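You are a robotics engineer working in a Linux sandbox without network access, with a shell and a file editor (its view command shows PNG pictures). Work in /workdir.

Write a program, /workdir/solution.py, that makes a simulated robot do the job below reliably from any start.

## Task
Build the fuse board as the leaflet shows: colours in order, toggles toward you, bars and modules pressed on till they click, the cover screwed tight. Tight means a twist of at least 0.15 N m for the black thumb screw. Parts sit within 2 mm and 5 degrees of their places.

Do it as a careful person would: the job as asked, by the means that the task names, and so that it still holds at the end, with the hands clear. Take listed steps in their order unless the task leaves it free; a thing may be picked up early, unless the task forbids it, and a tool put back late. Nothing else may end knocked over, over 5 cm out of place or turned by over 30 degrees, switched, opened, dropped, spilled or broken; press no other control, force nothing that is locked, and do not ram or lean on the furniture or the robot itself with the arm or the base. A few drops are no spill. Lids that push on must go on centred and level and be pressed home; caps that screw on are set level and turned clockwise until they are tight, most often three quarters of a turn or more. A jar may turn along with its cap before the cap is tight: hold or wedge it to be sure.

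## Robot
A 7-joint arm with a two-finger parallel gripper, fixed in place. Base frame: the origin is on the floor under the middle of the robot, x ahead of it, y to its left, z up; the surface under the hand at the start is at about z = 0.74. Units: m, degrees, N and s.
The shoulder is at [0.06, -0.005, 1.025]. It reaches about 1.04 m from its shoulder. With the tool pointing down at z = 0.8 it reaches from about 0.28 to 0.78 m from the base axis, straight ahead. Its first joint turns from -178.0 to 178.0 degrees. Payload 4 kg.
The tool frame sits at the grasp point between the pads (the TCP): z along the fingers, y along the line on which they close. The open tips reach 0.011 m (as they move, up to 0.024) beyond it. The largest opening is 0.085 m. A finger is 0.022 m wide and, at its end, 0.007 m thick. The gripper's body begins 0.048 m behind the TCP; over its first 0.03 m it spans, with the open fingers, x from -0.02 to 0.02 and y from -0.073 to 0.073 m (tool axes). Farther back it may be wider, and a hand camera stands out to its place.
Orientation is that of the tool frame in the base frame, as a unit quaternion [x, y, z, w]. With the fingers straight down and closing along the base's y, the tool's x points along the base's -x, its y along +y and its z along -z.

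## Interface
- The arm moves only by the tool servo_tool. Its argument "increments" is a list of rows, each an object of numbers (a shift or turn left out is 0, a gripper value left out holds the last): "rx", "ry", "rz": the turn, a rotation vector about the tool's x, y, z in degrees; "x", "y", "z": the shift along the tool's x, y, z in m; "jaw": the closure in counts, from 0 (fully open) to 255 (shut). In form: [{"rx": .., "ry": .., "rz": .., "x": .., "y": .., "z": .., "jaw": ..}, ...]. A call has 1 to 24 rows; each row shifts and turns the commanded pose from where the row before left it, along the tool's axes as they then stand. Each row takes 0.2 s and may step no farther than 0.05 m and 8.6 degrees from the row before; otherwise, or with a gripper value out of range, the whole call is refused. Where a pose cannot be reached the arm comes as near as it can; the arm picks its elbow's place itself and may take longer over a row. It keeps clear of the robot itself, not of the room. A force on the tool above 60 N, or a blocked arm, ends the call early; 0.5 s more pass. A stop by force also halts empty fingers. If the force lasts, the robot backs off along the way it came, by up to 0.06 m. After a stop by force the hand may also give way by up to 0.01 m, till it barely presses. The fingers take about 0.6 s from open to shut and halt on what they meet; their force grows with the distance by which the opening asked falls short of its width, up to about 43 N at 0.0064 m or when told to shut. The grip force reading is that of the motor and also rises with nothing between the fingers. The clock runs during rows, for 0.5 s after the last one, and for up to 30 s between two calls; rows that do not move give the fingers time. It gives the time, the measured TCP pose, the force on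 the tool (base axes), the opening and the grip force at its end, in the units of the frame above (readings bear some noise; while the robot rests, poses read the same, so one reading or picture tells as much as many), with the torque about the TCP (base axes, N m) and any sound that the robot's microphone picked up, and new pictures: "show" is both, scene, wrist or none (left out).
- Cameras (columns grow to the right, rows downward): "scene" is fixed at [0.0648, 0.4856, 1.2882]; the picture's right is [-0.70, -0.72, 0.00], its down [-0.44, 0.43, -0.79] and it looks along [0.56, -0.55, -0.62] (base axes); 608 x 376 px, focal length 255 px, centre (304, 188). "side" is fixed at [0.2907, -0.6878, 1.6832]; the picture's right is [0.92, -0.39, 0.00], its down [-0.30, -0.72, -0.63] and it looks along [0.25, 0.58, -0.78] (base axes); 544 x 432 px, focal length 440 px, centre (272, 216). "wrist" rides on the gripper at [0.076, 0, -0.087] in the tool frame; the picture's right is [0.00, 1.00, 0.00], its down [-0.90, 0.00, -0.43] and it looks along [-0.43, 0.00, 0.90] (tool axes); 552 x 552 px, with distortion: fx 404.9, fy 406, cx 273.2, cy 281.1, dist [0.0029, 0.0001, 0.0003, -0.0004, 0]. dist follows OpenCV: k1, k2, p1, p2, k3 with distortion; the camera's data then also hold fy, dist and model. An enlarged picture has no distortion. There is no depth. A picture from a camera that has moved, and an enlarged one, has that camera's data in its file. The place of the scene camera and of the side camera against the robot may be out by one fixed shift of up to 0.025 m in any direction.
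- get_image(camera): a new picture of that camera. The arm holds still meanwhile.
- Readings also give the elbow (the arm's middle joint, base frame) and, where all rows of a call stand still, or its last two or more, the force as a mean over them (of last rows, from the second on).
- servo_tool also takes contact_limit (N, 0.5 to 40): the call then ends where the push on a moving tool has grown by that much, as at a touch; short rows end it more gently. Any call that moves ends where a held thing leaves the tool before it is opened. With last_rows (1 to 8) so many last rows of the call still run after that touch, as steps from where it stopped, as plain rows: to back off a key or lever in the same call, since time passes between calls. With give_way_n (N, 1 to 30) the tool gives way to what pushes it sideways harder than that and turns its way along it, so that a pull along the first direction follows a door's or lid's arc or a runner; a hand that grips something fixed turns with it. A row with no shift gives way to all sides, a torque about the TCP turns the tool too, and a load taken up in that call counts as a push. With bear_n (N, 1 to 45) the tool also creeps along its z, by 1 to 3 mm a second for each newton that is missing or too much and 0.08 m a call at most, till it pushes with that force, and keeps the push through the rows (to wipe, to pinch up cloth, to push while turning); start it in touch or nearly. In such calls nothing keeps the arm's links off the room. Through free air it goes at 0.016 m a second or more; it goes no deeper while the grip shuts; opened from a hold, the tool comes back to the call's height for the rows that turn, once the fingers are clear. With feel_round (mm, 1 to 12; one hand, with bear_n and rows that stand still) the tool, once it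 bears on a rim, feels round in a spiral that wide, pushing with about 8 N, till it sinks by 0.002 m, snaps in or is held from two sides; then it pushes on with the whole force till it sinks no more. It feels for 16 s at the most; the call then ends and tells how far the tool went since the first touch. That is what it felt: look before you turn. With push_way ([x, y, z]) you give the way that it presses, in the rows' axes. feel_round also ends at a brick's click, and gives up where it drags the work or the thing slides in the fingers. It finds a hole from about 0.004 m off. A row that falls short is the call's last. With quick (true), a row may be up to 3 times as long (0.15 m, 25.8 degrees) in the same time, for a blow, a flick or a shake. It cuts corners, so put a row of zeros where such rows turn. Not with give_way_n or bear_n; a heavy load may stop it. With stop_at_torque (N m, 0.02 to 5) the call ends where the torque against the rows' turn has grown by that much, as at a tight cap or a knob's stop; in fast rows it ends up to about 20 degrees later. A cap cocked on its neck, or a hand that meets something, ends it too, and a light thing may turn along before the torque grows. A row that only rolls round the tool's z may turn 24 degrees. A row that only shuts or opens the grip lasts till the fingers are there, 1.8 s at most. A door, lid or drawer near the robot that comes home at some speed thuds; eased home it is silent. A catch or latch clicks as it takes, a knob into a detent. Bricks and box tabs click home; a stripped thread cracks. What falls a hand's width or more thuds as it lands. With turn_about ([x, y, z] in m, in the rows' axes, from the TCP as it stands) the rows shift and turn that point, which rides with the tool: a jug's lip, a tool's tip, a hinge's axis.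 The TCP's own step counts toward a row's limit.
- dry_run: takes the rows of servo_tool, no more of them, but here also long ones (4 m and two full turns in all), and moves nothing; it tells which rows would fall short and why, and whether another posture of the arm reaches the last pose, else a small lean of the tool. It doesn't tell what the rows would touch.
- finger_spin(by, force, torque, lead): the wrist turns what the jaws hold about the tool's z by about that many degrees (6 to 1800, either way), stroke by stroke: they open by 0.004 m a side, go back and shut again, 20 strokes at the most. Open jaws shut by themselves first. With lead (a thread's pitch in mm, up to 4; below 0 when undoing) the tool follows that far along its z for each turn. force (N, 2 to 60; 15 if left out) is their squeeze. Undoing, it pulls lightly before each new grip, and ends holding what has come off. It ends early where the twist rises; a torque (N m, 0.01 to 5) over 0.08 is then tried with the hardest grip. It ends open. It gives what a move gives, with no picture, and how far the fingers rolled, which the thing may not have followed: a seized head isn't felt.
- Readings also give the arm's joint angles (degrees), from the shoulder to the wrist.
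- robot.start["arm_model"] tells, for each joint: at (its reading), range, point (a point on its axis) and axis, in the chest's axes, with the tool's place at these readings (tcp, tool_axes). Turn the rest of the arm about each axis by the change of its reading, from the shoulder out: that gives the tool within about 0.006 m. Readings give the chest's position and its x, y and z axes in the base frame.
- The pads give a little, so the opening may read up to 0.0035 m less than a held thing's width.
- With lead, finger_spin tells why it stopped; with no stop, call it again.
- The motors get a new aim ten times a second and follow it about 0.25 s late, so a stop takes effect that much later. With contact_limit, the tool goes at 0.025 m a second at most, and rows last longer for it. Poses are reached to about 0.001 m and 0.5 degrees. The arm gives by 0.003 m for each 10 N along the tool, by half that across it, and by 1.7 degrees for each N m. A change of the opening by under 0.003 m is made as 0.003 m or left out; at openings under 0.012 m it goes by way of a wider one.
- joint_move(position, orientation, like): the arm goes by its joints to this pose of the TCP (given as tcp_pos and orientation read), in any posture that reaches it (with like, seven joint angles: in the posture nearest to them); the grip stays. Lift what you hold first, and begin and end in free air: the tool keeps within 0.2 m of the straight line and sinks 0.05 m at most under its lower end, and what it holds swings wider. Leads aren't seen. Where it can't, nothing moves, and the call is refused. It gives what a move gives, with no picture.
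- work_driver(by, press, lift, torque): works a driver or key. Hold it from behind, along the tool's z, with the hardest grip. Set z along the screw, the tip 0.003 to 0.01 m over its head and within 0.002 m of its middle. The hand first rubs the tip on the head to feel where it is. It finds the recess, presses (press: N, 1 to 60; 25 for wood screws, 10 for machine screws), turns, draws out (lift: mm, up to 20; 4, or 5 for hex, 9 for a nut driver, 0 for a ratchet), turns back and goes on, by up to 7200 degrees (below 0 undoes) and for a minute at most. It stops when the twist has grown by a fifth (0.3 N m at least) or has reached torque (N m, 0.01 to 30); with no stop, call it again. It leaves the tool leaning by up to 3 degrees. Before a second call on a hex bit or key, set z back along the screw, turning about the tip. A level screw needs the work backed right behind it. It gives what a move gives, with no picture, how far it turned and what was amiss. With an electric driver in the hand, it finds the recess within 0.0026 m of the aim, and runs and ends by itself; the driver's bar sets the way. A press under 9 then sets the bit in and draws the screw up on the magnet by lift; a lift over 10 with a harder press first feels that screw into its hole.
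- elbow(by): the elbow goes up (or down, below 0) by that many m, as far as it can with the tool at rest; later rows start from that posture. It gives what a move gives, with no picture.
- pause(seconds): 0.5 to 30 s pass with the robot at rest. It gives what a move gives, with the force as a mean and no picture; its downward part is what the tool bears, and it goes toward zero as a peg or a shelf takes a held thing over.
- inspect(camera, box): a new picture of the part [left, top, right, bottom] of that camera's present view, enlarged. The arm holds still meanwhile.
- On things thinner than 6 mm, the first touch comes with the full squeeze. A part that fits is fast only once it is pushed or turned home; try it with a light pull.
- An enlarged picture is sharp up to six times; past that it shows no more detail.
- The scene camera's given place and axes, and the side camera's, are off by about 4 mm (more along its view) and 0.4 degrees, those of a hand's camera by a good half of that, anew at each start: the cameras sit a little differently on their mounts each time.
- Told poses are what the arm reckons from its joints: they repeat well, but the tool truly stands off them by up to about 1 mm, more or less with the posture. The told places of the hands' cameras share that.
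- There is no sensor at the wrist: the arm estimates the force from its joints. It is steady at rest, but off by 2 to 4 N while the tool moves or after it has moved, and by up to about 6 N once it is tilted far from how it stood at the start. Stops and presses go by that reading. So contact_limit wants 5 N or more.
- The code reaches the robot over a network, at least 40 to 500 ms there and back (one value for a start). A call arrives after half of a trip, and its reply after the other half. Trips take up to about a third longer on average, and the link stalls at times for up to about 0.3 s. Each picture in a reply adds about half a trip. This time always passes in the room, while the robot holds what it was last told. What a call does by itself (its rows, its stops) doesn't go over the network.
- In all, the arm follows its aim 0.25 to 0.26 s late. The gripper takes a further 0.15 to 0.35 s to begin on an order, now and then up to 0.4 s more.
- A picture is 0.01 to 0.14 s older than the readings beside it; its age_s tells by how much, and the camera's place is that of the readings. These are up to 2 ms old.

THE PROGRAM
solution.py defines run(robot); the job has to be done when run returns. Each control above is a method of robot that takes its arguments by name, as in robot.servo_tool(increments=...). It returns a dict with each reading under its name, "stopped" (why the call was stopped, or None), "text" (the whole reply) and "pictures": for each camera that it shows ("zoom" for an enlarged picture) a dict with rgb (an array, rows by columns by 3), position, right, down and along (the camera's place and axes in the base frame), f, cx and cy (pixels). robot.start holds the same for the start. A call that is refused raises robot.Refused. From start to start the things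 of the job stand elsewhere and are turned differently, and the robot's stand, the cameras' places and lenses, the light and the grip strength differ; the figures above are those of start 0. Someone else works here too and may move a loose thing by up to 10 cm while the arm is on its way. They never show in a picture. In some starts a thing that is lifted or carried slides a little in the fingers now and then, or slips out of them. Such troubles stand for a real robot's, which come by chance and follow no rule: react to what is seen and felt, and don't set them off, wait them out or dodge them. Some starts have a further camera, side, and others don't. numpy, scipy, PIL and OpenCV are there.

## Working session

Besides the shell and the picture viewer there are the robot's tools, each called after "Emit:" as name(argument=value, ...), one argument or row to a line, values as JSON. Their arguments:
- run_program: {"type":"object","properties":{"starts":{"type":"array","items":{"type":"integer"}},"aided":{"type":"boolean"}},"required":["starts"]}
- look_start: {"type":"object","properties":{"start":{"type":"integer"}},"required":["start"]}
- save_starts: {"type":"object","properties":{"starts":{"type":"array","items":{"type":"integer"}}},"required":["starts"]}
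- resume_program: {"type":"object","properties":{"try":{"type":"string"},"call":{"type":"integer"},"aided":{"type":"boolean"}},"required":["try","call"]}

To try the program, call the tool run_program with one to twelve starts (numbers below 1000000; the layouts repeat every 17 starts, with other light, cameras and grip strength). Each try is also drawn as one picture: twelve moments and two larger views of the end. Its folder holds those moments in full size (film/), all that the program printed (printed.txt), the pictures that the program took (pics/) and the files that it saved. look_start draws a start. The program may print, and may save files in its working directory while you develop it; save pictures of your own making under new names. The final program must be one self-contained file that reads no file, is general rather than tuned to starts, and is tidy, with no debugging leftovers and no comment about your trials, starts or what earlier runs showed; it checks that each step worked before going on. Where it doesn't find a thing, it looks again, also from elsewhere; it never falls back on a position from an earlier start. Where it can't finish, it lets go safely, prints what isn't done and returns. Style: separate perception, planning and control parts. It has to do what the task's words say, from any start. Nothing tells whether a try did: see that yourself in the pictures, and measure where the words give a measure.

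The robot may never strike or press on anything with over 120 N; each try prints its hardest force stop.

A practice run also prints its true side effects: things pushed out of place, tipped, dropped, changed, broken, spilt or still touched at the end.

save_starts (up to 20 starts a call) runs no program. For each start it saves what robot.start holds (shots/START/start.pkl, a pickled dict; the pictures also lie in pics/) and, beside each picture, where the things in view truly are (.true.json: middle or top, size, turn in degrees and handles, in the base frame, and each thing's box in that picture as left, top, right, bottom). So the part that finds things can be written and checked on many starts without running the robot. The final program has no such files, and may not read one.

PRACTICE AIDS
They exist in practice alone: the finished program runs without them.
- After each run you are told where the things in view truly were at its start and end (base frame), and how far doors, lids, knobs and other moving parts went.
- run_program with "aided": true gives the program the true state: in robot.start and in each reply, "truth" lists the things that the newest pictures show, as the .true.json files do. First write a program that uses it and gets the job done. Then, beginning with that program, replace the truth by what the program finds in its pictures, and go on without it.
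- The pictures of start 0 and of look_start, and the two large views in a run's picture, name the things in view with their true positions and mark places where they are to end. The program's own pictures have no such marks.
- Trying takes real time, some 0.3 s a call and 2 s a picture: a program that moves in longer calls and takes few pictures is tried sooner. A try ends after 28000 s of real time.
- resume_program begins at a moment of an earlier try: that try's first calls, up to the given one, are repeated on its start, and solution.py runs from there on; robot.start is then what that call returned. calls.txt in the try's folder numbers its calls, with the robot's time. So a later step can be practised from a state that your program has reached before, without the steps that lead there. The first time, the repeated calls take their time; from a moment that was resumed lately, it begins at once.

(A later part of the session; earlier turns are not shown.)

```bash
            seen = inverse(seat.base.frame) @ thing.frame
        if seat.force and not clicked and seat.holds(raised(seen, place[2, 3] - seen[2, 3]), 1.5):
            clicked = self.press(thing, seat)
            self.examine(thing)
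            seen = inverse(seat.base.frame) @ thing.frame
        if not seat.holds(seen, 2.5 if clicked else 1.1):
            raise Setback("it does not sit right")
        thing.settle(seat, seen if thing.kind in (COVER, SCREW) else place)

    def press(self, thing, seat):
        """Presses on top of a part with the shut fingers; True if it clicked."""
        hand, clicks = self.hand, self.hand.clicks
        tool = self.planner.pressing_pose(thing, seat)
        if tool is None:
            raise Setback("the fingers cannot get on top of it")
        self.travel(raised(tool, STAND_OFF), 0.0)
        hand.steer(raised(tool, -3 * MM), 2, 7)
        hand.bear(seat.force + 12)
        hand.line(raised(hand.aim, STAND_OFF), 0.01)
        self.withdraw()
        return hand.clicks > clicks

    # ---- the screws

    def tighten(self, seat):
        """Turns a screw that stands in its hole, stroke by stroke, until it is down and holds against the torque."""
        hand = self.hand
        screw = next((thing for thing in self.scene.parts if thing.seat is seat), None)
        if screw is None:
            self.fill(seat)
            return False
        height = float(np.clip(screw.frame[2, 3] - seat.frame[2, 3], 0, seat.catch))
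        wide, tight, stiff, span = opened(KNOB_WIDTH, 3.5 * MM), False, False, None
        while not tight and height > -3 * THREAD_PITCH:
            stroke = self.planner.stroke(screw, seat.frame, max(height, 0))
            if stroke is None:
                raise Setback("the fingers have no room to turn it")
            tool, first, last = stroke
            start = tool @ turned(Z, first)
            if span is None or not span[0] <= first <= span[1]:
                self.withdraw()
                self.travel(raised(start, 0.02), wide)
            else:
                hand.roll(math.degrees(polar(start)[5] - polar(hand.aim)[5]))
            hand.line(start, 0.004)
            span = first, last
            if stiff or height < -THREAD_PITCH:
                tight, stiff = hand.twist_tight(min(last - first, 70), TIGHT_TORQUE), False
            else:
                hand.set_opening(KNOB_WIDTH - 3 * MM)
                stiff = not hand.roll(last - first, stop_at_torque=0.4)
                hand.set_opening(wide)
            height -= THREAD_PITCH * max(polar(hand.tool)[5] - polar(start)[5], 0.3) / (2 * math.pi)
        self.back_off(wide)
        screw.frame = raised(seat.frame, 0 if tight else seat.catch / 2)
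        self.examine(screw)
        if not tight or screw.frame[2, 3] - seat.frame[2, 3] > 2 * MM:
            raise Setback("it is not down tight")
        return True


def run(robot):
    undone = Builder(robot).build()
    print("Not done: " + "; ".join(undone) + "." if undone else "The fuse board is built.")
''')
sub(G,'import functools\n','import collections\nimport contextlib\nimport functools\n')
sub(E,"        self.things = self.large + self.parts\n","        self.things = self.large + self.parts\n        self.strays = []\n")
sub(F,"return self.scene.obstacles(*left_out) + TABLE_BOX","return self.scene.obstacles(*left_out) + TABLE_BOX")
sub(E,"for t in self.others(*left_out) if not (t.seat and t.seat.base in left_out)), Boxes.none())","for t in self.others(*left_out) + self.strays if not (t.seat and t.seat.base in left_out)),\n                   Boxes.none())")
sub(B,'''    def twins(self):''','''    def holds(self, place, leeway):
        """Whether a part at this pose on the base sits right, within a share of 2 mm and 5 degrees.

        A screw only has to stand in its hole."""
        distance, angle = self.kind.gap(place, self.place)
        if self.kind is SCREW:
            return np.linalg.norm((place - self.place)[:2, 3]) < 2 * MM * leeway and (place - self.place)[2, 3] < self.catch
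        return distance < 2 * MM * leeway and angle < 5 * leeway

    def twins(self):''')
EOF
cat > dev/hooks.py <<'E'


# ---------------------------------------------------------------- dev hooks
import pickle,sys,time,traceback,os,warnings; warnings.simplefilter("ignore")
cv2.setNumThreads(1)
np.set_printoptions(precision=1,suppress=True,linewidth=200)
LOG=open('log.txt','w',buffering=1); DEV=dict(calls=0,ref=None,t=0,npic=0,b=None,sb=0)
KN={'stopped','text','time','tcp_pos','orientation','wrist_force','moment','gripper_width','grip_force','joint angles','elbow','chest position','chest axes','pictures','mean force',"joints allow a turn about the tool's z of",'truth'}
_print=print
def log(*a): _print(*a,file=LOG)
def print(*a):
    log('!!',f"#{DEV['calls']}",*a); DEV['sb']+=1
    if not a[0].startswith('Could'): _print(a[0][:80],DEV['sb']-1,'setbacks')
def six(T): t=twist(T); return np.r_[t[:3]*1000,np.degrees(t[3:])].round(1)
def ypr(T): return None if T is None else np.r_[T[:3,3]*1000,Rotation.from_matrix(T[:3,:3]).as_euler('ZYX',degrees=True)].round(1)
class Spy:
    def __init__(s,r): s._r=r; s.start=r.start; s.Refused=r.Refused
    def __getattr__(s,n):
        f=getattr(s._r,n)
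        def g(**k):
            DEV['calls']+=1
            try: r=f(**k)
            except s.Refused as e: log('   REFUSED',n,e); raise
            DEV['last']=r
            if n=='inspect': DEV['npic']+=1; return r
            DEV['t']=r.get('time')
            if 'tcp_pos' not in r: log('   ',n,r.get('text')); return r
            T=pose(r['tcp_pos'],Rotation.from_quat(r['orientation']).as_matrix()); b=DEV['b']
            e=six(inverse(b.hand.aim)@T) if b else 0
            rel='' if DEV['ref'] is None or b.scene.case.frame is None else 'rel'+str(np.r_[b.scene.case.frame[:3,:3].T@(T-DEV['ref'])[:3,3]*1000].round(1))
            st=(r['stopped'] or ''); st='TOUCH' if 'changed by as much' in st else 'TORQUE' if 'torque grew' in st else st and 'STOP:'+st[:200]
            log(f"   #{DEV['calls']} {r['time']:.0f}s {n[:2]}{len(k.get('increments',[]))}",' '.join(f'{a[:4]}={v}' for a,v in k.items() if a not in('increments','position','orientation','like','push_way')),(T[:3,3]*1000).round(1),f'e{np.linalg.norm(e[:3]):.1f}/{np.linalg.norm(e[3:]):.1f}',rel,'F',np.array(r['wrist_force']),f"w{r['gripper_width']*1000:.1f}",('q'+str(np.round(r['joint angles']).astype(int))) if len(k)<2 or n!='servo_tool' else '',st,{a:v for a,v in r.items() if a not in KN and not a.startswith('stopped in')} or '')
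            return r
        return g
def fs(f): return 'None' if f is None else f'{ypr(f.frame)} sight{f.sight:.1f} agr{f.agreement:.2f} new{f.news:.2f} sup{f.support:.2f} mk{f.marked:.2f}'
def hook(cls,name,before=None,after=None):
    f=getattr(cls,name)
    def g(self,*a,**k):
        if before: before(self,*a,**k)
        r=f(self,*a,**k)
        if after: after(self,r,*a,**k)
        return r
    setattr(cls,name,g)
def state(b): return dict(frames=[t.frame for t in b.scene.things],seats=[None if t.seat is None else b.seats.index(t.seat) for t in b.scene.things],table=b.scene.table.planes,corr=b.camera.correction,gains=b.camera.gains,aim=b.hand.aim,start={k:v for k,v in DEV['start'].items() if k!='pictures'},lens={k:v for k,v in b.camera.lens.items() if k!='rgb'},mount=b.camera.told_mount,step=DEV.get('step'))
def dump(b): pickle.dump(state(b),open(f"state{DEV['calls']}.pkl",'wb'))
def keep(b,p,*a,**k):
    os.makedirs('p',exist_ok=True); p.n=DEV['calls']; sc=DEV['b'].scene; h=DEV['b'].hand.hold
    pickle.dump(dict(png=cv2.imencode('.png',p.rgb,[cv2.IMWRITE_PNG_COMPRESSION,1])[1],args=(p.frame,p.focal,p.centre,p.tool,p.opening,p.gains),frames=[t.frame for t in sc.things],table=sc.table.planes,hold=h and (sc.things.index(h.thing),h.frame,h.width)),open(f"p/{p.n}.pkl",'wb'))
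def step(b,name,*a):
    DEV['ref']=None; DEV['step']=DEV.get('step',-1)+1; log(f"== {DEV['step']} {name} call {DEV['calls']} t {DEV['t']} cpu {time.process_time():.0f} pics {DEV['npic']}"); dump(b)
hook(Camera,'snap',None,keep)
hook(Builder,'persist',step)
hook(Worker,'survey',None,lambda b,r,*a,**k:[log('  S',t.kind.name,ypr(t.frame)) for t in b.scene.things]+[log('corr',six(b.camera.correction))])
hook(Scene,'refine',None,lambda s,r,t,p:log(' refine',t.kind.name,[q.n for q in p],ypr(t.frame),'->',fs(r)))
def _r0(s,*a): DEV['fr']=[t.frame for t in s.things]
hook(Scene,'review',_r0,lambda s,r,p,a:log(' review',[q.n for q in p],[(t.kind.name,ypr(t.frame)) for t,f in zip(s.things,DEV['fr']) if f is None or t.frame is None or not np.allclose(f,t.frame)]))
hook(Worker,'pick',lambda b,t,g,*a:(DEV.update(ref=None),log(' pick',t.kind.name,ypr(g.frames[0]),f'w{g.widths[0]*1000:.0f} c{g.costs[0]:.1f} lean{lean(t.frame@g.frames[0]):.0f}')))
hook(Scene,'in_hand',None,lambda s,r,h,p:log(' hold',DEV['calls'],'None' if r is None else f'{six(inverse(p.tool)@r.as_seen_in(p)@inverse(h.frame))} sup{r.support:.2f} agr{r.agreement:.2f}'))
hook(Worker,'put_down',lambda b,f,*a,**k:log(' put_down',ypr(f),f'lean{lean(f@inverse(b.hand.hold.frame)):.0f}'))
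_F=Fit.__init__
def _fi(s,*a,**k): _F(s,*a,**k); DEV['fit2']=DEV.get('fit'); DEV['fit']=(s.sight,s.agreement,s.support)
Fit.__init__=_fi
def lf(k='fit'): return 'sight%.2f agr%.2f sup%.2f'%DEV[k]
def _lu(b,r,seat,place):
    DEV['ref']=r; log(' line_up',six(inverse(seat.base.frame@place)@r@b.hand.hold.frame),f'lean{lean(r):.0f}',lf())
hook(Builder,'line_up',None,_lu)
hook(Worker,'last_look',None,lambda b,r,*a:log(' last_look',DEV['calls'],r is not None,lf()))
hook(Builder,'glance',None,lambda b,r,t,s:log(' glance',DEV['calls'],None if r is None else six(inverse(s.place)@t.kind.nearest(r,s.place)),lf('fit2'),lf()))
hook(Worker,'stretch',lambda *a:log(' stretch'))
hook(Planner,'blocker',None,lambda s,r,*a:log(' blocker',r and r.kind.name))
def restore(robot,path):
    s=pickle.load(open(path,'rb')); robot.start=dict(s['start'],**{k:v for k,v in robot.start.items() if k!='pictures'}); robot.start['pictures']={'wrist':dict(s['lens'],rgb=np.zeros((552,552,3),np.uint8))}
    DEV['start']=robot.start; b=DEV['b']=Builder(robot); b.camera.correction,b.camera.gains,b.camera.told_mount,b.hand.aim=s['corr'],s['gains'],s['mount'],s['aim']
    b.camera.mounts=[twist(s['mount'])]*15; b.scene.table=Table([(0,0),(0,1),(1,0)]); b.scene.table.planes=s['table']
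    for t,f,z in zip(b.scene.things,s['frames'],s['seats']):
        t.frame=f
        if z is not None: t.settle(b.seats[z],inverse(b.scene.case.frame)@f)
    DEV['calls']=int(path.split('state')[-1][:-4]); DEV['step']=s['step']-1; return b
def go_on(robot,path,count=99):
    b=restore(robot,path); k=DEV['step']
    for name,st in b.steps()[k:k+count]:
        if not b.persist(name,st): _print('failed',name); break
main=run
def run(robot):
    robot=Spy(robot); DEV['start']=robot.start
    try: main(robot)
    except Exception: log(traceback.format_exc()); _print(traceback.format_exc()[-200:])
    import resource; log('END calls',DEV['calls'],'t',DEV['t'],'cpu',round(time.process_time()),'pics',DEV['npic'],'MB',resource.getrusage(0).ru_maxrss//1024)
hook(Builder,'__init__',None,lambda b,r,*a:DEV.update(b=b))
E
./mk.sh; python - <<'E'
exec(open('/workdir/dev/ed.py').read())
p='/workdir/dev/t_plan.py'
sub(p,"ypr(pc)[[0,1,3]],round(time.time()-t0,1)); sc.case.frame=pc","pc is not None and ypr(pc)[[0,1,3]],round(time.time()-t0,1)); sc.case.frame=sc.case.frame if pc is None else pc")
sub(p,"        th=next(t for t","""        if seat.kind is MODULES[0]:
            pc=pl.case_place()
            if pc is not None: print('  again',ypr(pc)[[0,1,3]]); sc.case.frame=pc
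        th=next(t for t""")
sub(p,"if g is None: line+='NO GRIP'; n=9; break","""if g is None:
                bl=pl.blocker(th,seat)
                if bl is None: line+='NO GRIP'; n=9; break
                g=pl.choose_grip(bl,pl.rest_costs(bl,grips_of(bl.kind)).min(0)); bl.frame=pl.any_rest(Hold(bl,inverse(g.frames[0]),g.widths[0])); line+=f'(aside {bl.kind.name}) '; fr,fh=pl.outlook(th,seat); continue""")
sub(p,"th.frame=seat.frame; th.seat=seat","th.settle(seat,seat.place)")
E
(python dev/t_plan.py "range(17,26)" comb,screw,isol,teal,cover > /tmp/p1.txt 2>&1 & python dev/t_plan.py "range(26,34)" comb,screw,isol,teal,cover > /tmp/p2.txt 2>&1; wait); cat /tmp/p1.txt /tmp/p2.txt | sed 's/ o-\?[0-9]*//g'
```

```text
0 case [655.4 -70.9 -90. ] -> [520. -70. -90.] 0.2
    teal leak [768 273] t1: [w36 c0.3 r0.75 l16 > mat r0.47 l15] [w45 c0.3 r0.47 l0 > seat r0.44 l0]  1.3
    comb [393 178] t91: (aside thumb screw) [w30 c2.0 r0.37 l46 > stand r0.57 l45] [w30 c1.1 r0.59 l0 > seat r0.41 l0]  2.5
    cover [ 736 -386] t0: [w14 c0.7 r0.79 l45 > seat r0.49 l45]  0.7
1 case [ 673.5 -137.    -7.7] -> [ 520. -120.  -90.] 0.2
    comb [433 255] t93: [w30 c2.0 r0.46 l48 > stand r0.54 l45] [w30 c1.1 r0.55 l0 > seat r0.42 l0]  0.7
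    cover [ 734 -433] t0: [w14 c0.7 r0.81 l45 > seat r0.49 l45]  0.3
    thumb scr [553 109] t89: [w25 c1.4 r0.51 l59 > seat r0.50 l30]  1.8
2 case [561.3 -16.8  -3.8] -> [570. -10. -90.] 0.2
    red isola [783 429] t102: [w45 c1.3 r0.86 l33 > mat r0.30 l45] [w45 c0.6 r0.30 l45 > mat r0.41 l45] [w45 c0.3 r0.41 l0 > seat r0.49 l0]  0.9
    comb [403 354] t92: [w30 c2.0 r0.50 l47 > stand r0.56 l45] [w30 c1.1 r0.57 l0 > seat r0.45 l0]  0.7
3 case [ 594.1 -133.   -10.3] -> [ 530. -110.  -90.] 0.2
    comb [476 190] t67: [w30 c1.6 r0.47 l37 > seat r0.42 l30]  0.5
    cover [ 685 -437] t0: [w14 c0.5 r0.77 l30 > seat r0.50 l30]  0.3
4 case [521.1 -40.1  -2.7] -> [450. -70. -90.] 0.2
  again [510. -80. -90.]
    red isola [794 348] t93: [w45 c1.2 r0.83 l42 > mat r0.53 l45] [w45 c0.6 r0.54 l45 > mat r0.50 l45] [w45 c0.3 r0.50 l0 > seat r0.43 l0]  0.8
    comb [447 310] t91: [w30 c2.5 r0.51 l31 > stand r0.53 l60] [w30 c1.1 r0.54 l0 > seat r0.40 l0]  0.6
5 case [555.6  30.1 -89.9] -> False 0.2
    comb [434 276] t74: [w30 c3.5 r0.45 l44 > seat r0.42 l30]  0.5
6 case [ 586.4 -113.     5.9] -> [500. -70. -90.] 0.2
    teal leak [769 274] t1: [w36 c0.3 r0.75 l16 > mat r0.50 l15] [w45 c0.3 r0.50 l0 > seat r0.42 l0]  0.6
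    comb [499 271] t93: [w30 c1.6 r0.52 l49 > stand r0.57 l45] [w30 c1.1 r0.59 l0 > seat r0.39 l0]  0.6
    cover [ 734 -383] t0: [w14 c0.7 r0.78 l45 > seat r0.47 l45]  0.3
7 case [565.8 -24.9  12.9] -> [460. -30. -90.] 0.2
    red isola [803 429] t97: [w45 c1.2 r0.88 l39 > mat r0.62 l45] [w45 c0.4 r0.62 l60 > seat r0.38 l30]  0.6
    teal leak [761 299] t0: [w36 c0.3 r0.76 l15 > mat r0.62 l15] [w45 c0.3 r0.62 l0 > seat r0.38 l0]  0.7
    cover [ 734 -334] t0: [w14 c0.5 r0.77 l30 > seat r0.43 l30]  0.3
8 case [605.4 -20.4 -90.1] -> [510. -20. -90.] 0.2
9 case [619.7  18.7  -0.8] -> [420. -30. -90.] 0.2
  again [520. -30. -90.]
    red isola [785 399] t102: [w45 c1.3 r0.84 l33 > mat r0.44 l45] [w45 c0.6 r0.44 l45 > mat r0.50 l45] [w45 c0.3 r0.50 l0 > seat r0.44 l0]  1.5
10 case [ 496.7 -122.8  166.7] -> [ 540. -120.  -90.] 0.2
    red isola [744 349] t100: [w45 c1.0 r0.79 l20 > mat r0.31 l30] [w45 c0.6 r0.30 l45 > mat r0.61 l45] [w45 c0.3 r0.61 l0 > seat r0.46 l0]  0.9
    comb [320 151] t89: [w30 c2.0 r0.29 l16 > mat r0.32 l15] [w30 c1.6 r0.32 l60 > seat r0.43 l30]  0.9
11 case [ 633.7  -70.8 -158. ] -> [520. -80. -90.] 0.2
    red isola [839 347] t101: [w45 c1.3 r0.87 l34 > mat r0.53 l45] [w45 c0.6 r0.54 l45 > mat r0.50 l45] [w45 c0.3 r0.50 l0 > seat r0.44 l0]  0.9
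    teal leak [769 274] t1: [w36 c0.3 r0.75 l16 > mat r0.47 l15] [w45 c0.3 r0.47 l0 > seat r0.44 l0]  0.7
    comb [426 155] t92: [w30 c2.0 r0.42 l47 > stand r0.57 l45] [w30 c1.1 r0.59 l0 > seat r0.41 l0]  0.7
    cover [ 734 -383] t0: [w14 c0.7 r0.78 l45 > seat r0.49 l45]  0.3
12 case [ 609.9 -144.5   -5.4] -> [ 510. -130.  -90.] 0.2
    comb [374 169] t87: [w30 c2.0 r0.35 l57 > seat r0.40 l30]  0.4
    cover [ 684 -433] t0: [w14 c0.5 r0.77 l30 > seat r0.49 l30]  0.3
13 case [ 524.5  -11.1 -179.8] -> [ 420.  -20. -110.] 0.2
  again [500. -30. -90.]
    teal leak [788 253] t92: [w42 c2.6 r0.81 l21 > mat r0.54 l30] [w45 c0.6 r0.48 l45 > mat r0.62 l45] [w45 c0.3 r0.62 l0 > seat r0.42 l0]  0.8
    comb [404 342] t94: [w30 c2.7 r0.50 l34 > stand r0.56 l60] [w30 c1.1 r0.57 l0 > seat r0.38 l0]  0.6
    thumb scr [467 244] t61: [w25 c1.5 r0.49 l31 > seat r0.43 l30]  1.5
14 case [ 515.3 -160.6  -89.8] -> False 0.2
    comb [398 269] t89: [w30 c2.0 r0.42 l44 > stand r0.47 l45] [w30 c1.1 r0.45 l0 > seat r0.43 l0]  0.6
15 case [ 472.8  -27.  -179.8] -> [600. -30. -84.] 0.2
  again [520. -30. -90.]
    comb [396 206] t93: [w30 c2.0 r0.41 l48 > stand r0.52 l45] [w30 c1.1 r0.53 l0 > seat r0.40 l0]  0.6
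16 case [586.  -27.5 178.6] -> [520. -70. -90.] 0.2
    teal leak [773 272] t1: [w36 c0.3 r0.76 l16 > mat r0.50 l15] [w45 c0.3 r0.50 l0 > seat r0.44 l0]  0.6
    comb [453 308] t90: [w30 c2.0 r0.50 l45 > stand r0.58 l45] [w30 c1.1 r0.59 l0 > seat r0.41 l0]  0.7
    cover [ 734 -383] t0: [w14 c0.7 r0.78 l45 > seat r0.49 l45]  0.3
```

```bash
cd /workdir && ls && wc -l src/*.py dev/hooks.py && cat mk.sh
```

```text
__pycache__
dev
mk.sh
pics
runs
shots
solution.py
src
start0
v
   297 src/a_geometry.py
   247 src/b_parts.py
   116 src/c_arm.py
   454 src/d_vision.py
   308 src/e_scene.py
   424 src/f_plan.py
   160 src/g_control.py
   505 src/h_job.py
    89 dev/hooks.py
  2600 total
#!/bin/bash
# dev build: mk.sh [extra files]; final build: mk.sh final
cd /workdir
if [ "$1" = final ]; then cat src/*.py > solution.py; else cat src/*.py dev/hooks.py "$@" > solution.py; fi
python -m pyflakes solution.py 2>/dev/null | grep -v -e redefinition -e "imported but unused" | head; python -m py_compile solution.py
```

```bash
cd /workdir && cat src/h_job.py
```

```text
# ======================================================================================
# Control: going, looking and handling
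# ======================================================================================

STAND_OFF = 0.035


class Worker:
    """Looks for things, takes them up and sets them down."""

    def __init__(self, robot):
        self.hand, self.arm, self.scene = Hand(robot), Arm(robot.start), Scene()
        self.camera, self.router = Camera(self.hand), Router(self.arm, self.scene)
        self.planner = Planner(self.router)
        self.sweeps = 0

    # ---- going

    def travel(self, goal, opening=None, tolerance=0.0):
        """Goes by a clear way; if the arm falls short, it takes up a fresh posture and tries once more."""
        hand = self.hand
        heavy = bool(hand.hold) and hand.hold.thing.kind is CASE
        for last in (heavy, True):
            corners = self.router.route(hand.aim, goal, max(hand.opening, opening or 0), hand.hold, low=heavy)
            if corners is None:
                raise Setback("there is no clear way")
            if hand.follow(corners, opening, 0.5 if heavy else 1.0) or gap(hand.tool, goal)[0] < tolerance:
                return
            if hand.stopped or last:
                raise Setback(hand.stopped or "the arm fell short")
            self.stretch(goal)

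    def stretch(self, toward):
        """Rises well clear of everything, and brings the arm into its easiest posture there."""
        self.withdraw()
        bearing, *_, roll = polar(toward)
        rest = unpolar([bearing, 0.42, 1.06, 0, 0, np.clip(roll, -1.6, 1.6)])[0]
        self.hand.follow([self.router.via(self.hand.aim, 1.0, 0.5), rest])
        self.hand.jump(rest, self.arm.postures(rest)[0][0])

    def withdraw(self):
        """Rises until the hand, and what it holds, is above all things on the table."""
        hand = self.hand
        boxes = hand_boxes(FULL_OPENING) + (hand.hold.boxes if hand.hold else Boxes.none())
        rise = CRUISE_Z - boxes.at(hand.aim).lowest()
        if rise > 0:
            first = raised(hand.aim, min(rise, 0.02))
            hand.follow([first, self.router.via(first, hand.aim[2, 3] + rise + MM, 1)])
        hand.anchor()

    def overhead(self, bearing, radius, height, slant):
        """The tool pose that has the camera at this place, looking down and outward by the slant."""
        camera = pose(turn(Z, bearing) @ (radius, 0, height) + ARM_AXIS, turn(Z, bearing) @ turn(Y, -slant) @ np.c_[-Y, -X, -Z])
        return camera @ inverse(self.camera.mount)

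    # ---- looking

    def sweep_table(self):
        """Pictures of the whole table, taken from other places each time."""
        hand = self.hand
        side = 1 if hand.tool[1, 3] > 0 else -1
        aside, inward = ((0, 0), (11, 0.05), (-11, 0.1))[self.sweeps % 3]
        self.sweeps += 1
        stations = ([(side * bearing + aside, 0.44 - inward / 2, 1.17, 3) for bearing in (45, 22, 0, -22, -45)]
                    + [(side * bearing + aside, 0.69 - inward, 1.15, 150 * inward) for bearing in (-42, -21, 0, 21, 42)]
                    + [(aside, 0.56, 1.17, 26)])
        first = self.overhead(*stations[0])
        hand.jump(first, self.arm.postures(first)[0][0])
        pictures = []
        for station in stations:
            hand.follow([self.overhead(*station)], FULL_OPENING)
            pictures.append(self.camera.snap())
        return pictures

    def survey(self):
        """Gets to know the camera and the table, and takes stock of what is on it."""
        camera, scene = self.camera, self.scene
        pictures = self.sweep_table()
        camera.gains = colour_gains(pictures)
        self.calibrate()
        pictures = [Picture(p.rgb, p.frame @ camera.correction, p.focal, p.centre, p.tool, p.opening, camera.gains) for p in pictures]
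        grid, bare = mat_map(pictures[:-1])
        scene.table = Table(grid[bare][:, :2])
        scene.take_stock(pictures)
        if scene.missing(scene.things):
            scene.review(pictures + self.sweep_table(), SEARCH_AREA)

    def calibrate(self):
        """Finds the camera's true place from the finger pads."""
        for bearing in (0, 25, -25):
            self.hand.follow(list(unpolar([math.radians(bearing), 0.36, 0.95, 0, 0, 0])), 0.045)
            self.hand.set_opening(0.045)
            correction = camera_correction(self.camera.snap(carry(self.hand.tool, (0, 0, 0.005)), 0.04))
            if correction is not None:
                self.camera.correction = correction
                return

    def look_at(self, thing, count, before=()):
        """Close pictures of a thing from sides that differ, also from those of earlier pictures."""
        pictures = []
        for tool in self.router.viewpoints(thing, self.camera.mount, self.hand.aim, count, [p.eye for p in before]):
            self.travel(tool, FULL_OPENING, tolerance=0.03)
            pictures.append(self.camera.snap(thing.middle, thing.shape.radius + 0.018))
        return pictures

    def look_for(self, thing):
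        """Looks round where a thing was last seen, and then over the whole table."""
        if thing.last_seen is not None:
            spot, pictures = Thing(SPOT, pose((*thing.last_seen[:2], TABLE_Z))), []
            thing.last_seen = None
            for reach in (0.14, 0.24):
                pictures += self.look_at(spot, 3, pictures)
                self.scene.review(pictures, around(spot.middle, reach))
                if any(t.kind is thing.kind and t.seat is None for t in self.scene.others()):
                    return
        self.stretch(self.hand.aim)
        self.scene.review(self.sweep_table(), SEARCH_AREA)

    def examine(self, thing, count=2):
        """Finds a thing's pose from close pictures, with more of them if in doubt; returns the pictures."""
        pictures = []
        for more in (count, 2):
            pictures += self.look_at(thing, more, pictures)
            fit = self.scene.refine(thing, pictures)
            if plausible(fit, 0.55) and thing.kind.gap(fit.frame, thing.frame)[1] < 15:
                break
        if fit is None:
            thing.lose()
            raise Setback("it is not where it was")
        thing.frame = fit.frame
        self.scene.touch_up(pictures, thing)
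        return pictures

    def check_hold(self, radius=0.0):
        """Finds how the held thing sits in the fingers now; returns the picture."""
        hold = self.hand.hold
        thing, before = hold.thing, hold.frame
        picture = self.camera.snap(thing.middle, max(thing.shape.radius + 0.012, radius))
        fit = self.scene.in_hand(hold, picture)
        if fit is None:
            raise Setback("it does not sit in the fingers as it should")
        thing.frame = fit.as_seen_in(picture)
        hold.frame = inverse(picture.tool) @ thing.frame
        distance, angle = gap(inverse(before), inverse(hold.frame))
        if distance > 3.5 * MM or angle > 6:
            raise Slid("it slid in the fingers")
        return picture

    # ---- handling

    def last_look(self, thing, pictures):
        """From just above a thing: its pose as seen from there, or None if it does not seem to be there."""
        picture = self.camera.snap(thing.middle, thing.shape.radius + 0.012)
        views = self.scene.views(pictures + [picture], thing)
        fit = Fit(thing.kind, thing.frame, views, FREE / 4)
        alone = Fit(thing.kind, fit.as_seen_in(picture), views[-1:], NESTED / 4, reaches=(0.8, 0.5))
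        if alone.sight > 0.15 and (alone.support < 0.33 or alone.agreement < 0.3):
            return None
        thing.frame = fit.frame
        return fit.as_seen_in(picture)

    def pick(self, thing, grip, pictures):
        """Takes a thing by a grip, and lifts it a little."""
        hand, frame, width = self.hand, grip.frames[0], grip.widths[0]
        opening = self.planner.widest(thing.frame @ frame, width, thing)
        self.travel(backed(thing.frame @ frame, STAND_OFF), opening)
        seen = self.last_look(thing, pictures)
        if seen is None:
            before = thing.frame
            self.withdraw()
            self.examine(thing)
            if gap(before, thing.frame, thing.shape.middle)[0] > 2 * MM or thing.kind.gap(before, thing.frame)[1] > 4:
                raise Setback("it has been moved")
            seen = before
            self.travel(backed(seen @ frame, STAND_OFF), opening)
        tool = seen @ frame
        there = self.scoop(tool) if opening - width < 3 * MM else self.reach(tool)
        if there:
            hand.set_opening(max(width - 8 * MM, 0))
        if not there or not -4 * MM < hand.opening - width < 2.5 * MM:
            self.back_off(opening)
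            raise Setback("the fingers did not get hold of it")
        held = inverse(hand.tool) @ seen
        held[1, 3] = inverse(frame)[1, 3]
        hand.hold = Hold(thing, held, width)
        if thing.kind is CASE:
            hand.line(raised(hand.aim, 0.012), 0.006)
        elif not hand.line(raised(hand.aim, 0.03), 0.005, contact_limit=20):
            self.let_go()
            raise Setback("it is caught on something")

    def reach(self, tool):
        """Brings the open fingers down round a thing; False if something kept them from it."""
        hand = self.hand
        hand.line(backed(tool, 0.026), 0.005, contact_limit=12)
        return hand.steer(tool, 2) or gap(hand.tool, tool)[0] < 2 * MM or hand.steer(tool, 1, 10)

    def scoop(self, tool):
        """Gets the fingers round a thing that barely fits: one finger goes down beside it and pushes it along."""
        hand = self.hand
        pivot = pose((0, FULL_OPENING / 2, tip_reach(FULL_OPENING)))

        def canted(aside, angle):
            return tool @ pose((0, aside, 0)) @ pivot @ turned(X, angle) @ inverse(pivot)

        hand.line(backed(canted(3 * MM, 10), 0.025), 0.005)
        if not hand.steer(canted(3 * MM, 10), 2) and gap(hand.tool, canted(3 * MM, 10))[0] > 2.5 * MM:
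            return False
        offset = hand.aim @ inverse(canted(3 * MM, 10))
        steps = [(1, 10), (-1, 10), (-2.5, 10), (-3, 8), (-3.5, 6), (-4, 4), (-4.5, 2), (-5, 0)]
        hand.servo([offset @ canted(aside * MM, angle) for aside, angle in steps], contact_limit=10)
        return gap(hand.tool, tool)[1] < 3.5

    def put_down(self, frame, check=True):
        """Lowers the held thing to a pose until it touches, and lets go."""
        hand, hold = self.hand, self.hand.hold
        height = 0.012 if hold.thing.kind is CASE else 0.03
        self.travel(raised(frame @ inverse(hold.frame), height))
        if check:
            self.check_hold()
        tool = frame @ inverse(hold.frame)
        if hand.line(raised(tool, 4 * MM), 0.004, contact_limit=10):
            hand.lower(0.011, 6, 0.8 * MM)
        if check and hand.tool[2, 3] - tool[2, 3] > 6 * MM:
            self.scene.strays.append(Thing(hold.thing.kind, frame))
            raise Setback("something is in the way")
        self.let_go()

    def let_go(self):
        hand, hold = self.hand, self.hand.hold
        hand.hold = None
        self.back_off(self.planner.widest(hand.tool, hold.width, hold.thing))

    def back_off(self, opening):
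        self.hand.set_opening(opening)
        self.hand.line(backed(self.hand.aim, STAND_OFF), 0.01)
        self.hand.anchor()
        self.withdraw()

    def get_clear(self):
        """After a setback: sets down what is held, and brings the hand into free air."""
        hand = self.hand
        for _ in range(3):
            with contextlib.suppress(Setback):
                self.withdraw()
                if hand.hold:
                    self.put_down(self.planner.any_rest(hand.hold), check=False)
                return
        with contextlib.suppress(Setback):
            if hand.hold:
                hand.lower(hand.hold.thing.boxes.lowest() - TABLE_Z + 5 * MM, 6)
                self.let_go()


# ======================================================================================
# The job
# ======================================================================================

MOST_ATTEMPTS = 12
TIGHT_TORQUE = 0.33


class Builder(Worker):
    """Builds the board, step by step."""

    def __init__(self, robot):
        super().__init__(robot)
        self.seats = leaflet_seats(self.scene.case)
        self.shunned, self.failures = [], collections.Counter()
        self.in_work = self.from_rest = None

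    def steps(self):
        """The leaflet's steps in their order. Each is called until it tells that it is done."""
        fits = [(f"fit the {seat.kind.name}", functools.partial(self.fill, seat)) for seat in self.seats]
        turning = [("stand the case facing the robot", self.square_case)]
        first_module = next(k for k, seat in enumerate(self.seats) if seat.kind in MODULES)
        return turning + fits[:first_module] + turning + fits[first_module:] + [
            ("tighten the thumb screw", functools.partial(self.tighten, seat)) for seat in self.seats if seat.kind is SCREW]

    def build(self):
        """Returns the names of the steps that are not done."""
        steps = [("look the table over", lambda: self.survey() or True)] + self.steps()
        for k, (name, step) in enumerate(steps):
            if not self.persist(name, step):
                return [name for name, _ in steps[k:]]
        return []

    def persist(self, name, step):
        self.shunned, self.in_work = [], None
        for _ in range(MOST_ATTEMPTS):
            try:
                if step():
                    return True
            except Setback as setback:
                print(f"Could not {name} yet: {setback}.")
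                self.failures[self.in_work] += 1
                if not isinstance(setback, Slid) or self.hand.hold.thing.kind is CASE:
                    self.get_clear()
        self.get_clear()
        return False

    # ---- the case

    def find_case(self):
        case = self.scene.case
        if case.frame is None:
            self.look_for(case)
            if case.frame is None:
                raise Setback("the case is not to be seen")
            self.examine(case, 3)
        return case

    def square_case(self):
        """Carries the case by its rail to where it faces the robot, unless it stands well already."""
        case = self.find_case()
        if self.in_work is None and any(thing.seat for thing in self.scene.parts) and self.planner.case_place() is None:
            return True
        pictures = self.examine(case, 3)
        place = self.planner.case_place()
        if place is None or self.failures[case] > 3:
            return True
        self.in_work = case
        grip = self.planner.choose_grip(case, self.planner.hand_costs(place, grips_of(CASE), self.router.obstacles(case)))
        if grip is None:
            return True
        self.pick(case, grip, pictures)
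        self.put_down(place)
        return False

    # ---- from the table to the hand

    def spare(self, kind):
        """The loose thing of a kind that promises the least trouble."""
        things = [t for t in self.scene.things if t.kind is kind and t.seat is None]
        if all(t.frame is None for t in things):
            self.look_for(max(things, key=lambda t: t.last_seen is not None))
        known = [t for t in things if t.frame is not None]
        if not known:
            raise Setback("it is not to be seen")
        return min(known, key=lambda t: (self.failures[t] // 2, t is not self.in_work, t.frame[2, 2] < 0.95, t.middle[0]))

    def take(self, seat):
        """Picks up a part for a seat, or else moves what keeps the hand from it; True if it holds the part."""
        thing = self.in_work = self.spare(seat.kind)
        pictures = self.examine(thing, 3 if thing.kind in (ENTRY, SCREW) else 2)
        self.from_rest, from_hand = self.planner.outlook(thing, seat)
        grip = self.planner.choose_grip(thing, from_hand, self.shunned)
        if grip is None:
            self.set_aside(self.planner.blocker(thing, seat) or thing)
            return False
        self.shunned.append(thing.frame @ grip.frames[0])
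        self.pick(thing, grip, pictures)
        self.check_hold()
        return True

    def set_aside(self, thing):
        pictures = self.examine(thing)
        grip = self.planner.choose_grip(thing, self.planner.rest_costs(thing, grips_of(thing.kind)).min(0), self.shunned)
        if grip is None:
            raise Setback(f"the hand cannot get at the {thing.kind.name}")
        self.shunned.append(thing.frame @ grip.frames[0])
        self.pick(thing, grip, pictures)
        self.put_down(self.planner.any_rest(self.hand.hold), check=False)

    # ---- from the hand to the seat

    def fill(self, seat):
        """Brings a part one move nearer to its seat; True once it is home."""
        self.find_case()
        if self.hand.hold is None and not self.take(seat):
            return False
        thing = self.hand.hold.thing
        target, place = self.planner.destination(self.hand.hold, seat, self.from_rest)
        if target is None:
            self.put_down(place)
            return False
        clicked = self.insert(target, place)
        self.let_go()
        if target is not seat:
            return False
        self.confirm(thing, seat, place, clicked)
        return True

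    def line_up(self, seat, place):
        """Hovers with the held thing over its place, and looks at both; returns the tool pose for home."""
        hand, hold, base = self.hand, self.hand.hold, seat.base
        self.travel(raised(base.frame @ place @ inverse(hold.frame), seat.depth + 0.012))
        picture = self.check_hold(0.06)
        guide = self.scene.cover if seat.kind is SCREW else base
        fit = Fit(guide.kind, guide.frame, self.scene.views([picture], guide), BARELY_MOVED, base.frame @ place)
        if fit.support < 0.25 and self.failures[base, seat] < 2:
            self.failures[base, seat] += 1
            base.lose()
            raise Setback(f"the {base.kind.name} is not where it was")
        base_frame = fit.as_seen_in(picture) @ (inverse(guide.seat.place) if guide.seat else np.eye(4))
        return base_frame @ place @ inverse(hold.frame)

    def insert(self, seat, place):
        """Slides the held thing into a seat and presses it; True if it clicked."""
        hand = self.hand
        for attempt in range(3):
            home, clicks = self.line_up(seat, place), hand.clicks
            hand.line(raised(home, seat.depth + 0.008), 0.004, contact_limit=10)
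            hand.steer(raised(home, seat.depth + 0.001), 2)
            if self.slide_in(seat, home, feel_round=attempt > 0):
                for force in (seat.force, seat.force + 12) if seat.force else ():
                    if hand.clicks == clicks:
                        hand.bear(force)
                if hand.clicks > clicks or attempt or not seat.force:
                    hand.bear(2, 5)
                    return hand.clicks > clicks
            hand.line(raised(hand.aim, home[2, 3] + seat.depth + 0.012 - hand.tool[2, 3]), 0.005)
            hand.anchor()
        raise Setback("it does not go in")

    def slide_in(self, seat, home, feel_round):
        """Lowers the held thing as far as it goes freely; True if that is far enough."""
        hand = self.hand
        for limit in (7, 11, 7)[:2 + feel_round]:
            hand.lower(hand.tool[2, 3] - home[2, 3] + 5 * MM, limit, 0.003)
            if hand.tool[2, 3] - home[2, 3] < seat.catch:
                return True
            if feel_round and limit > 7:
                hand.bear(9, feel_round=3)
        return False

    def glance(self, thing, seat):
        """A part's pose in the frame of its base, from one picture of both; None if it does not show."""
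        picture = self.camera.snap(thing.middle, max(thing.shape.radius + 0.02, 0.06))
        part = Fit(thing.kind, thing.frame, self.scene.views([picture], thing), FREE / 8)
        base = Fit(CASE, seat.base.frame, self.scene.views([picture], seat.base), BARELY_MOVED / 3, thing.frame)
        return inverse(base.as_seen_in(picture)) @ part.as_seen_in(picture) if plausible(part, 0.4) else None

    def confirm(self, thing, seat, place, clicked):
        """Sees that a part which has been let go is home, and presses it from above if it has not clicked."""
        thing.frame = seat.base.frame @ place
        seen = self.glance(thing, seat)
        if seen is None or not seat.holds(seen, 0.8) or (seat.force and not clicked):
            self.examine(thing, 3)
            seen = inverse(seat.base.frame) @ thing.frame
        if seat.force and not clicked and seat.holds(raised(seen, place[2, 3] - seen[2, 3]), 1.5):
            clicked = self.press(thing, seat)
            self.examine(thing)
            seen = inverse(seat.base.frame) @ thing.frame
        if not seat.holds(seen, 2.5 if clicked else 1.1):
            raise Setback("it does not sit right")
        thing.settle(seat, seen if thing.kind in (COVER, SCREW) else place)

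    def press(self, thing, seat):
        """Presses on top of a part with the shut fingers; True if it clicked."""
        hand, clicks = self.hand, self.hand.clicks
        tool = self.planner.pressing_pose(thing, seat)
        if tool is None:
            raise Setback("the fingers cannot get on top of it")
        self.travel(raised(tool, STAND_OFF), 0.0)
        hand.steer(raised(tool, -3 * MM), 2, 7)
        hand.bear(seat.force + 12)
        hand.line(raised(hand.aim, STAND_OFF), 0.01)
        self.withdraw()
        return hand.clicks > clicks

    # ---- the screws

    def tighten(self, seat):
        """Turns a screw that stands in its hole, stroke by stroke, until it is down and holds against the torque."""
        hand = self.hand
        screw = next((thing for thing in self.scene.parts if thing.seat is seat), None)
        if screw is None:
            self.fill(seat)
            return False
        height = float(np.clip(screw.frame[2, 3] - seat.frame[2, 3], 0, seat.catch))
        wide, tight, stiff, span = opened(KNOB_WIDTH, 3.5 * MM), False, False, None
        while not tight and height > -3 * THREAD_PITCH:
            stroke = self.planner.stroke(screw, seat.frame, max(height, 0))
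            if stroke is None:
                raise Setback("the fingers have no room to turn it")
            tool, first, last = stroke
            start = tool @ turned(Z, first)
            if span is None or not span[0] <= first <= span[1]:
                self.withdraw()
                self.travel(raised(start, 0.02), wide)
            else:
                hand.roll(math.degrees(polar(start)[5] - polar(hand.aim)[5]))
            hand.line(start, 0.004)
            span = first, last
            if stiff or height < -THREAD_PITCH:
                tight, stiff = hand.twist_tight(min(last - first, 70), TIGHT_TORQUE), False
            else:
                hand.set_opening(KNOB_WIDTH - 3 * MM)
                stiff = not hand.roll(last - first, stop_at_torque=0.4)
                hand.set_opening(wide)
            height -= THREAD_PITCH * max(polar(hand.tool)[5] - polar(start)[5], 0.3) / (2 * math.pi)
        self.back_off(wide)
        screw.frame = raised(seat.frame, 0 if tight else seat.catch / 2)
        self.examine(screw)
        if not tight or screw.frame[2, 3] - seat.frame[2, 3] > 2 * MM:
            raise Setback("it is not down tight")
        return True


def run(robot):
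    undone = Builder(robot).build()
    print("Not done: " + "; ".join(undone) + "." if undone else "The fuse board is built.")
```

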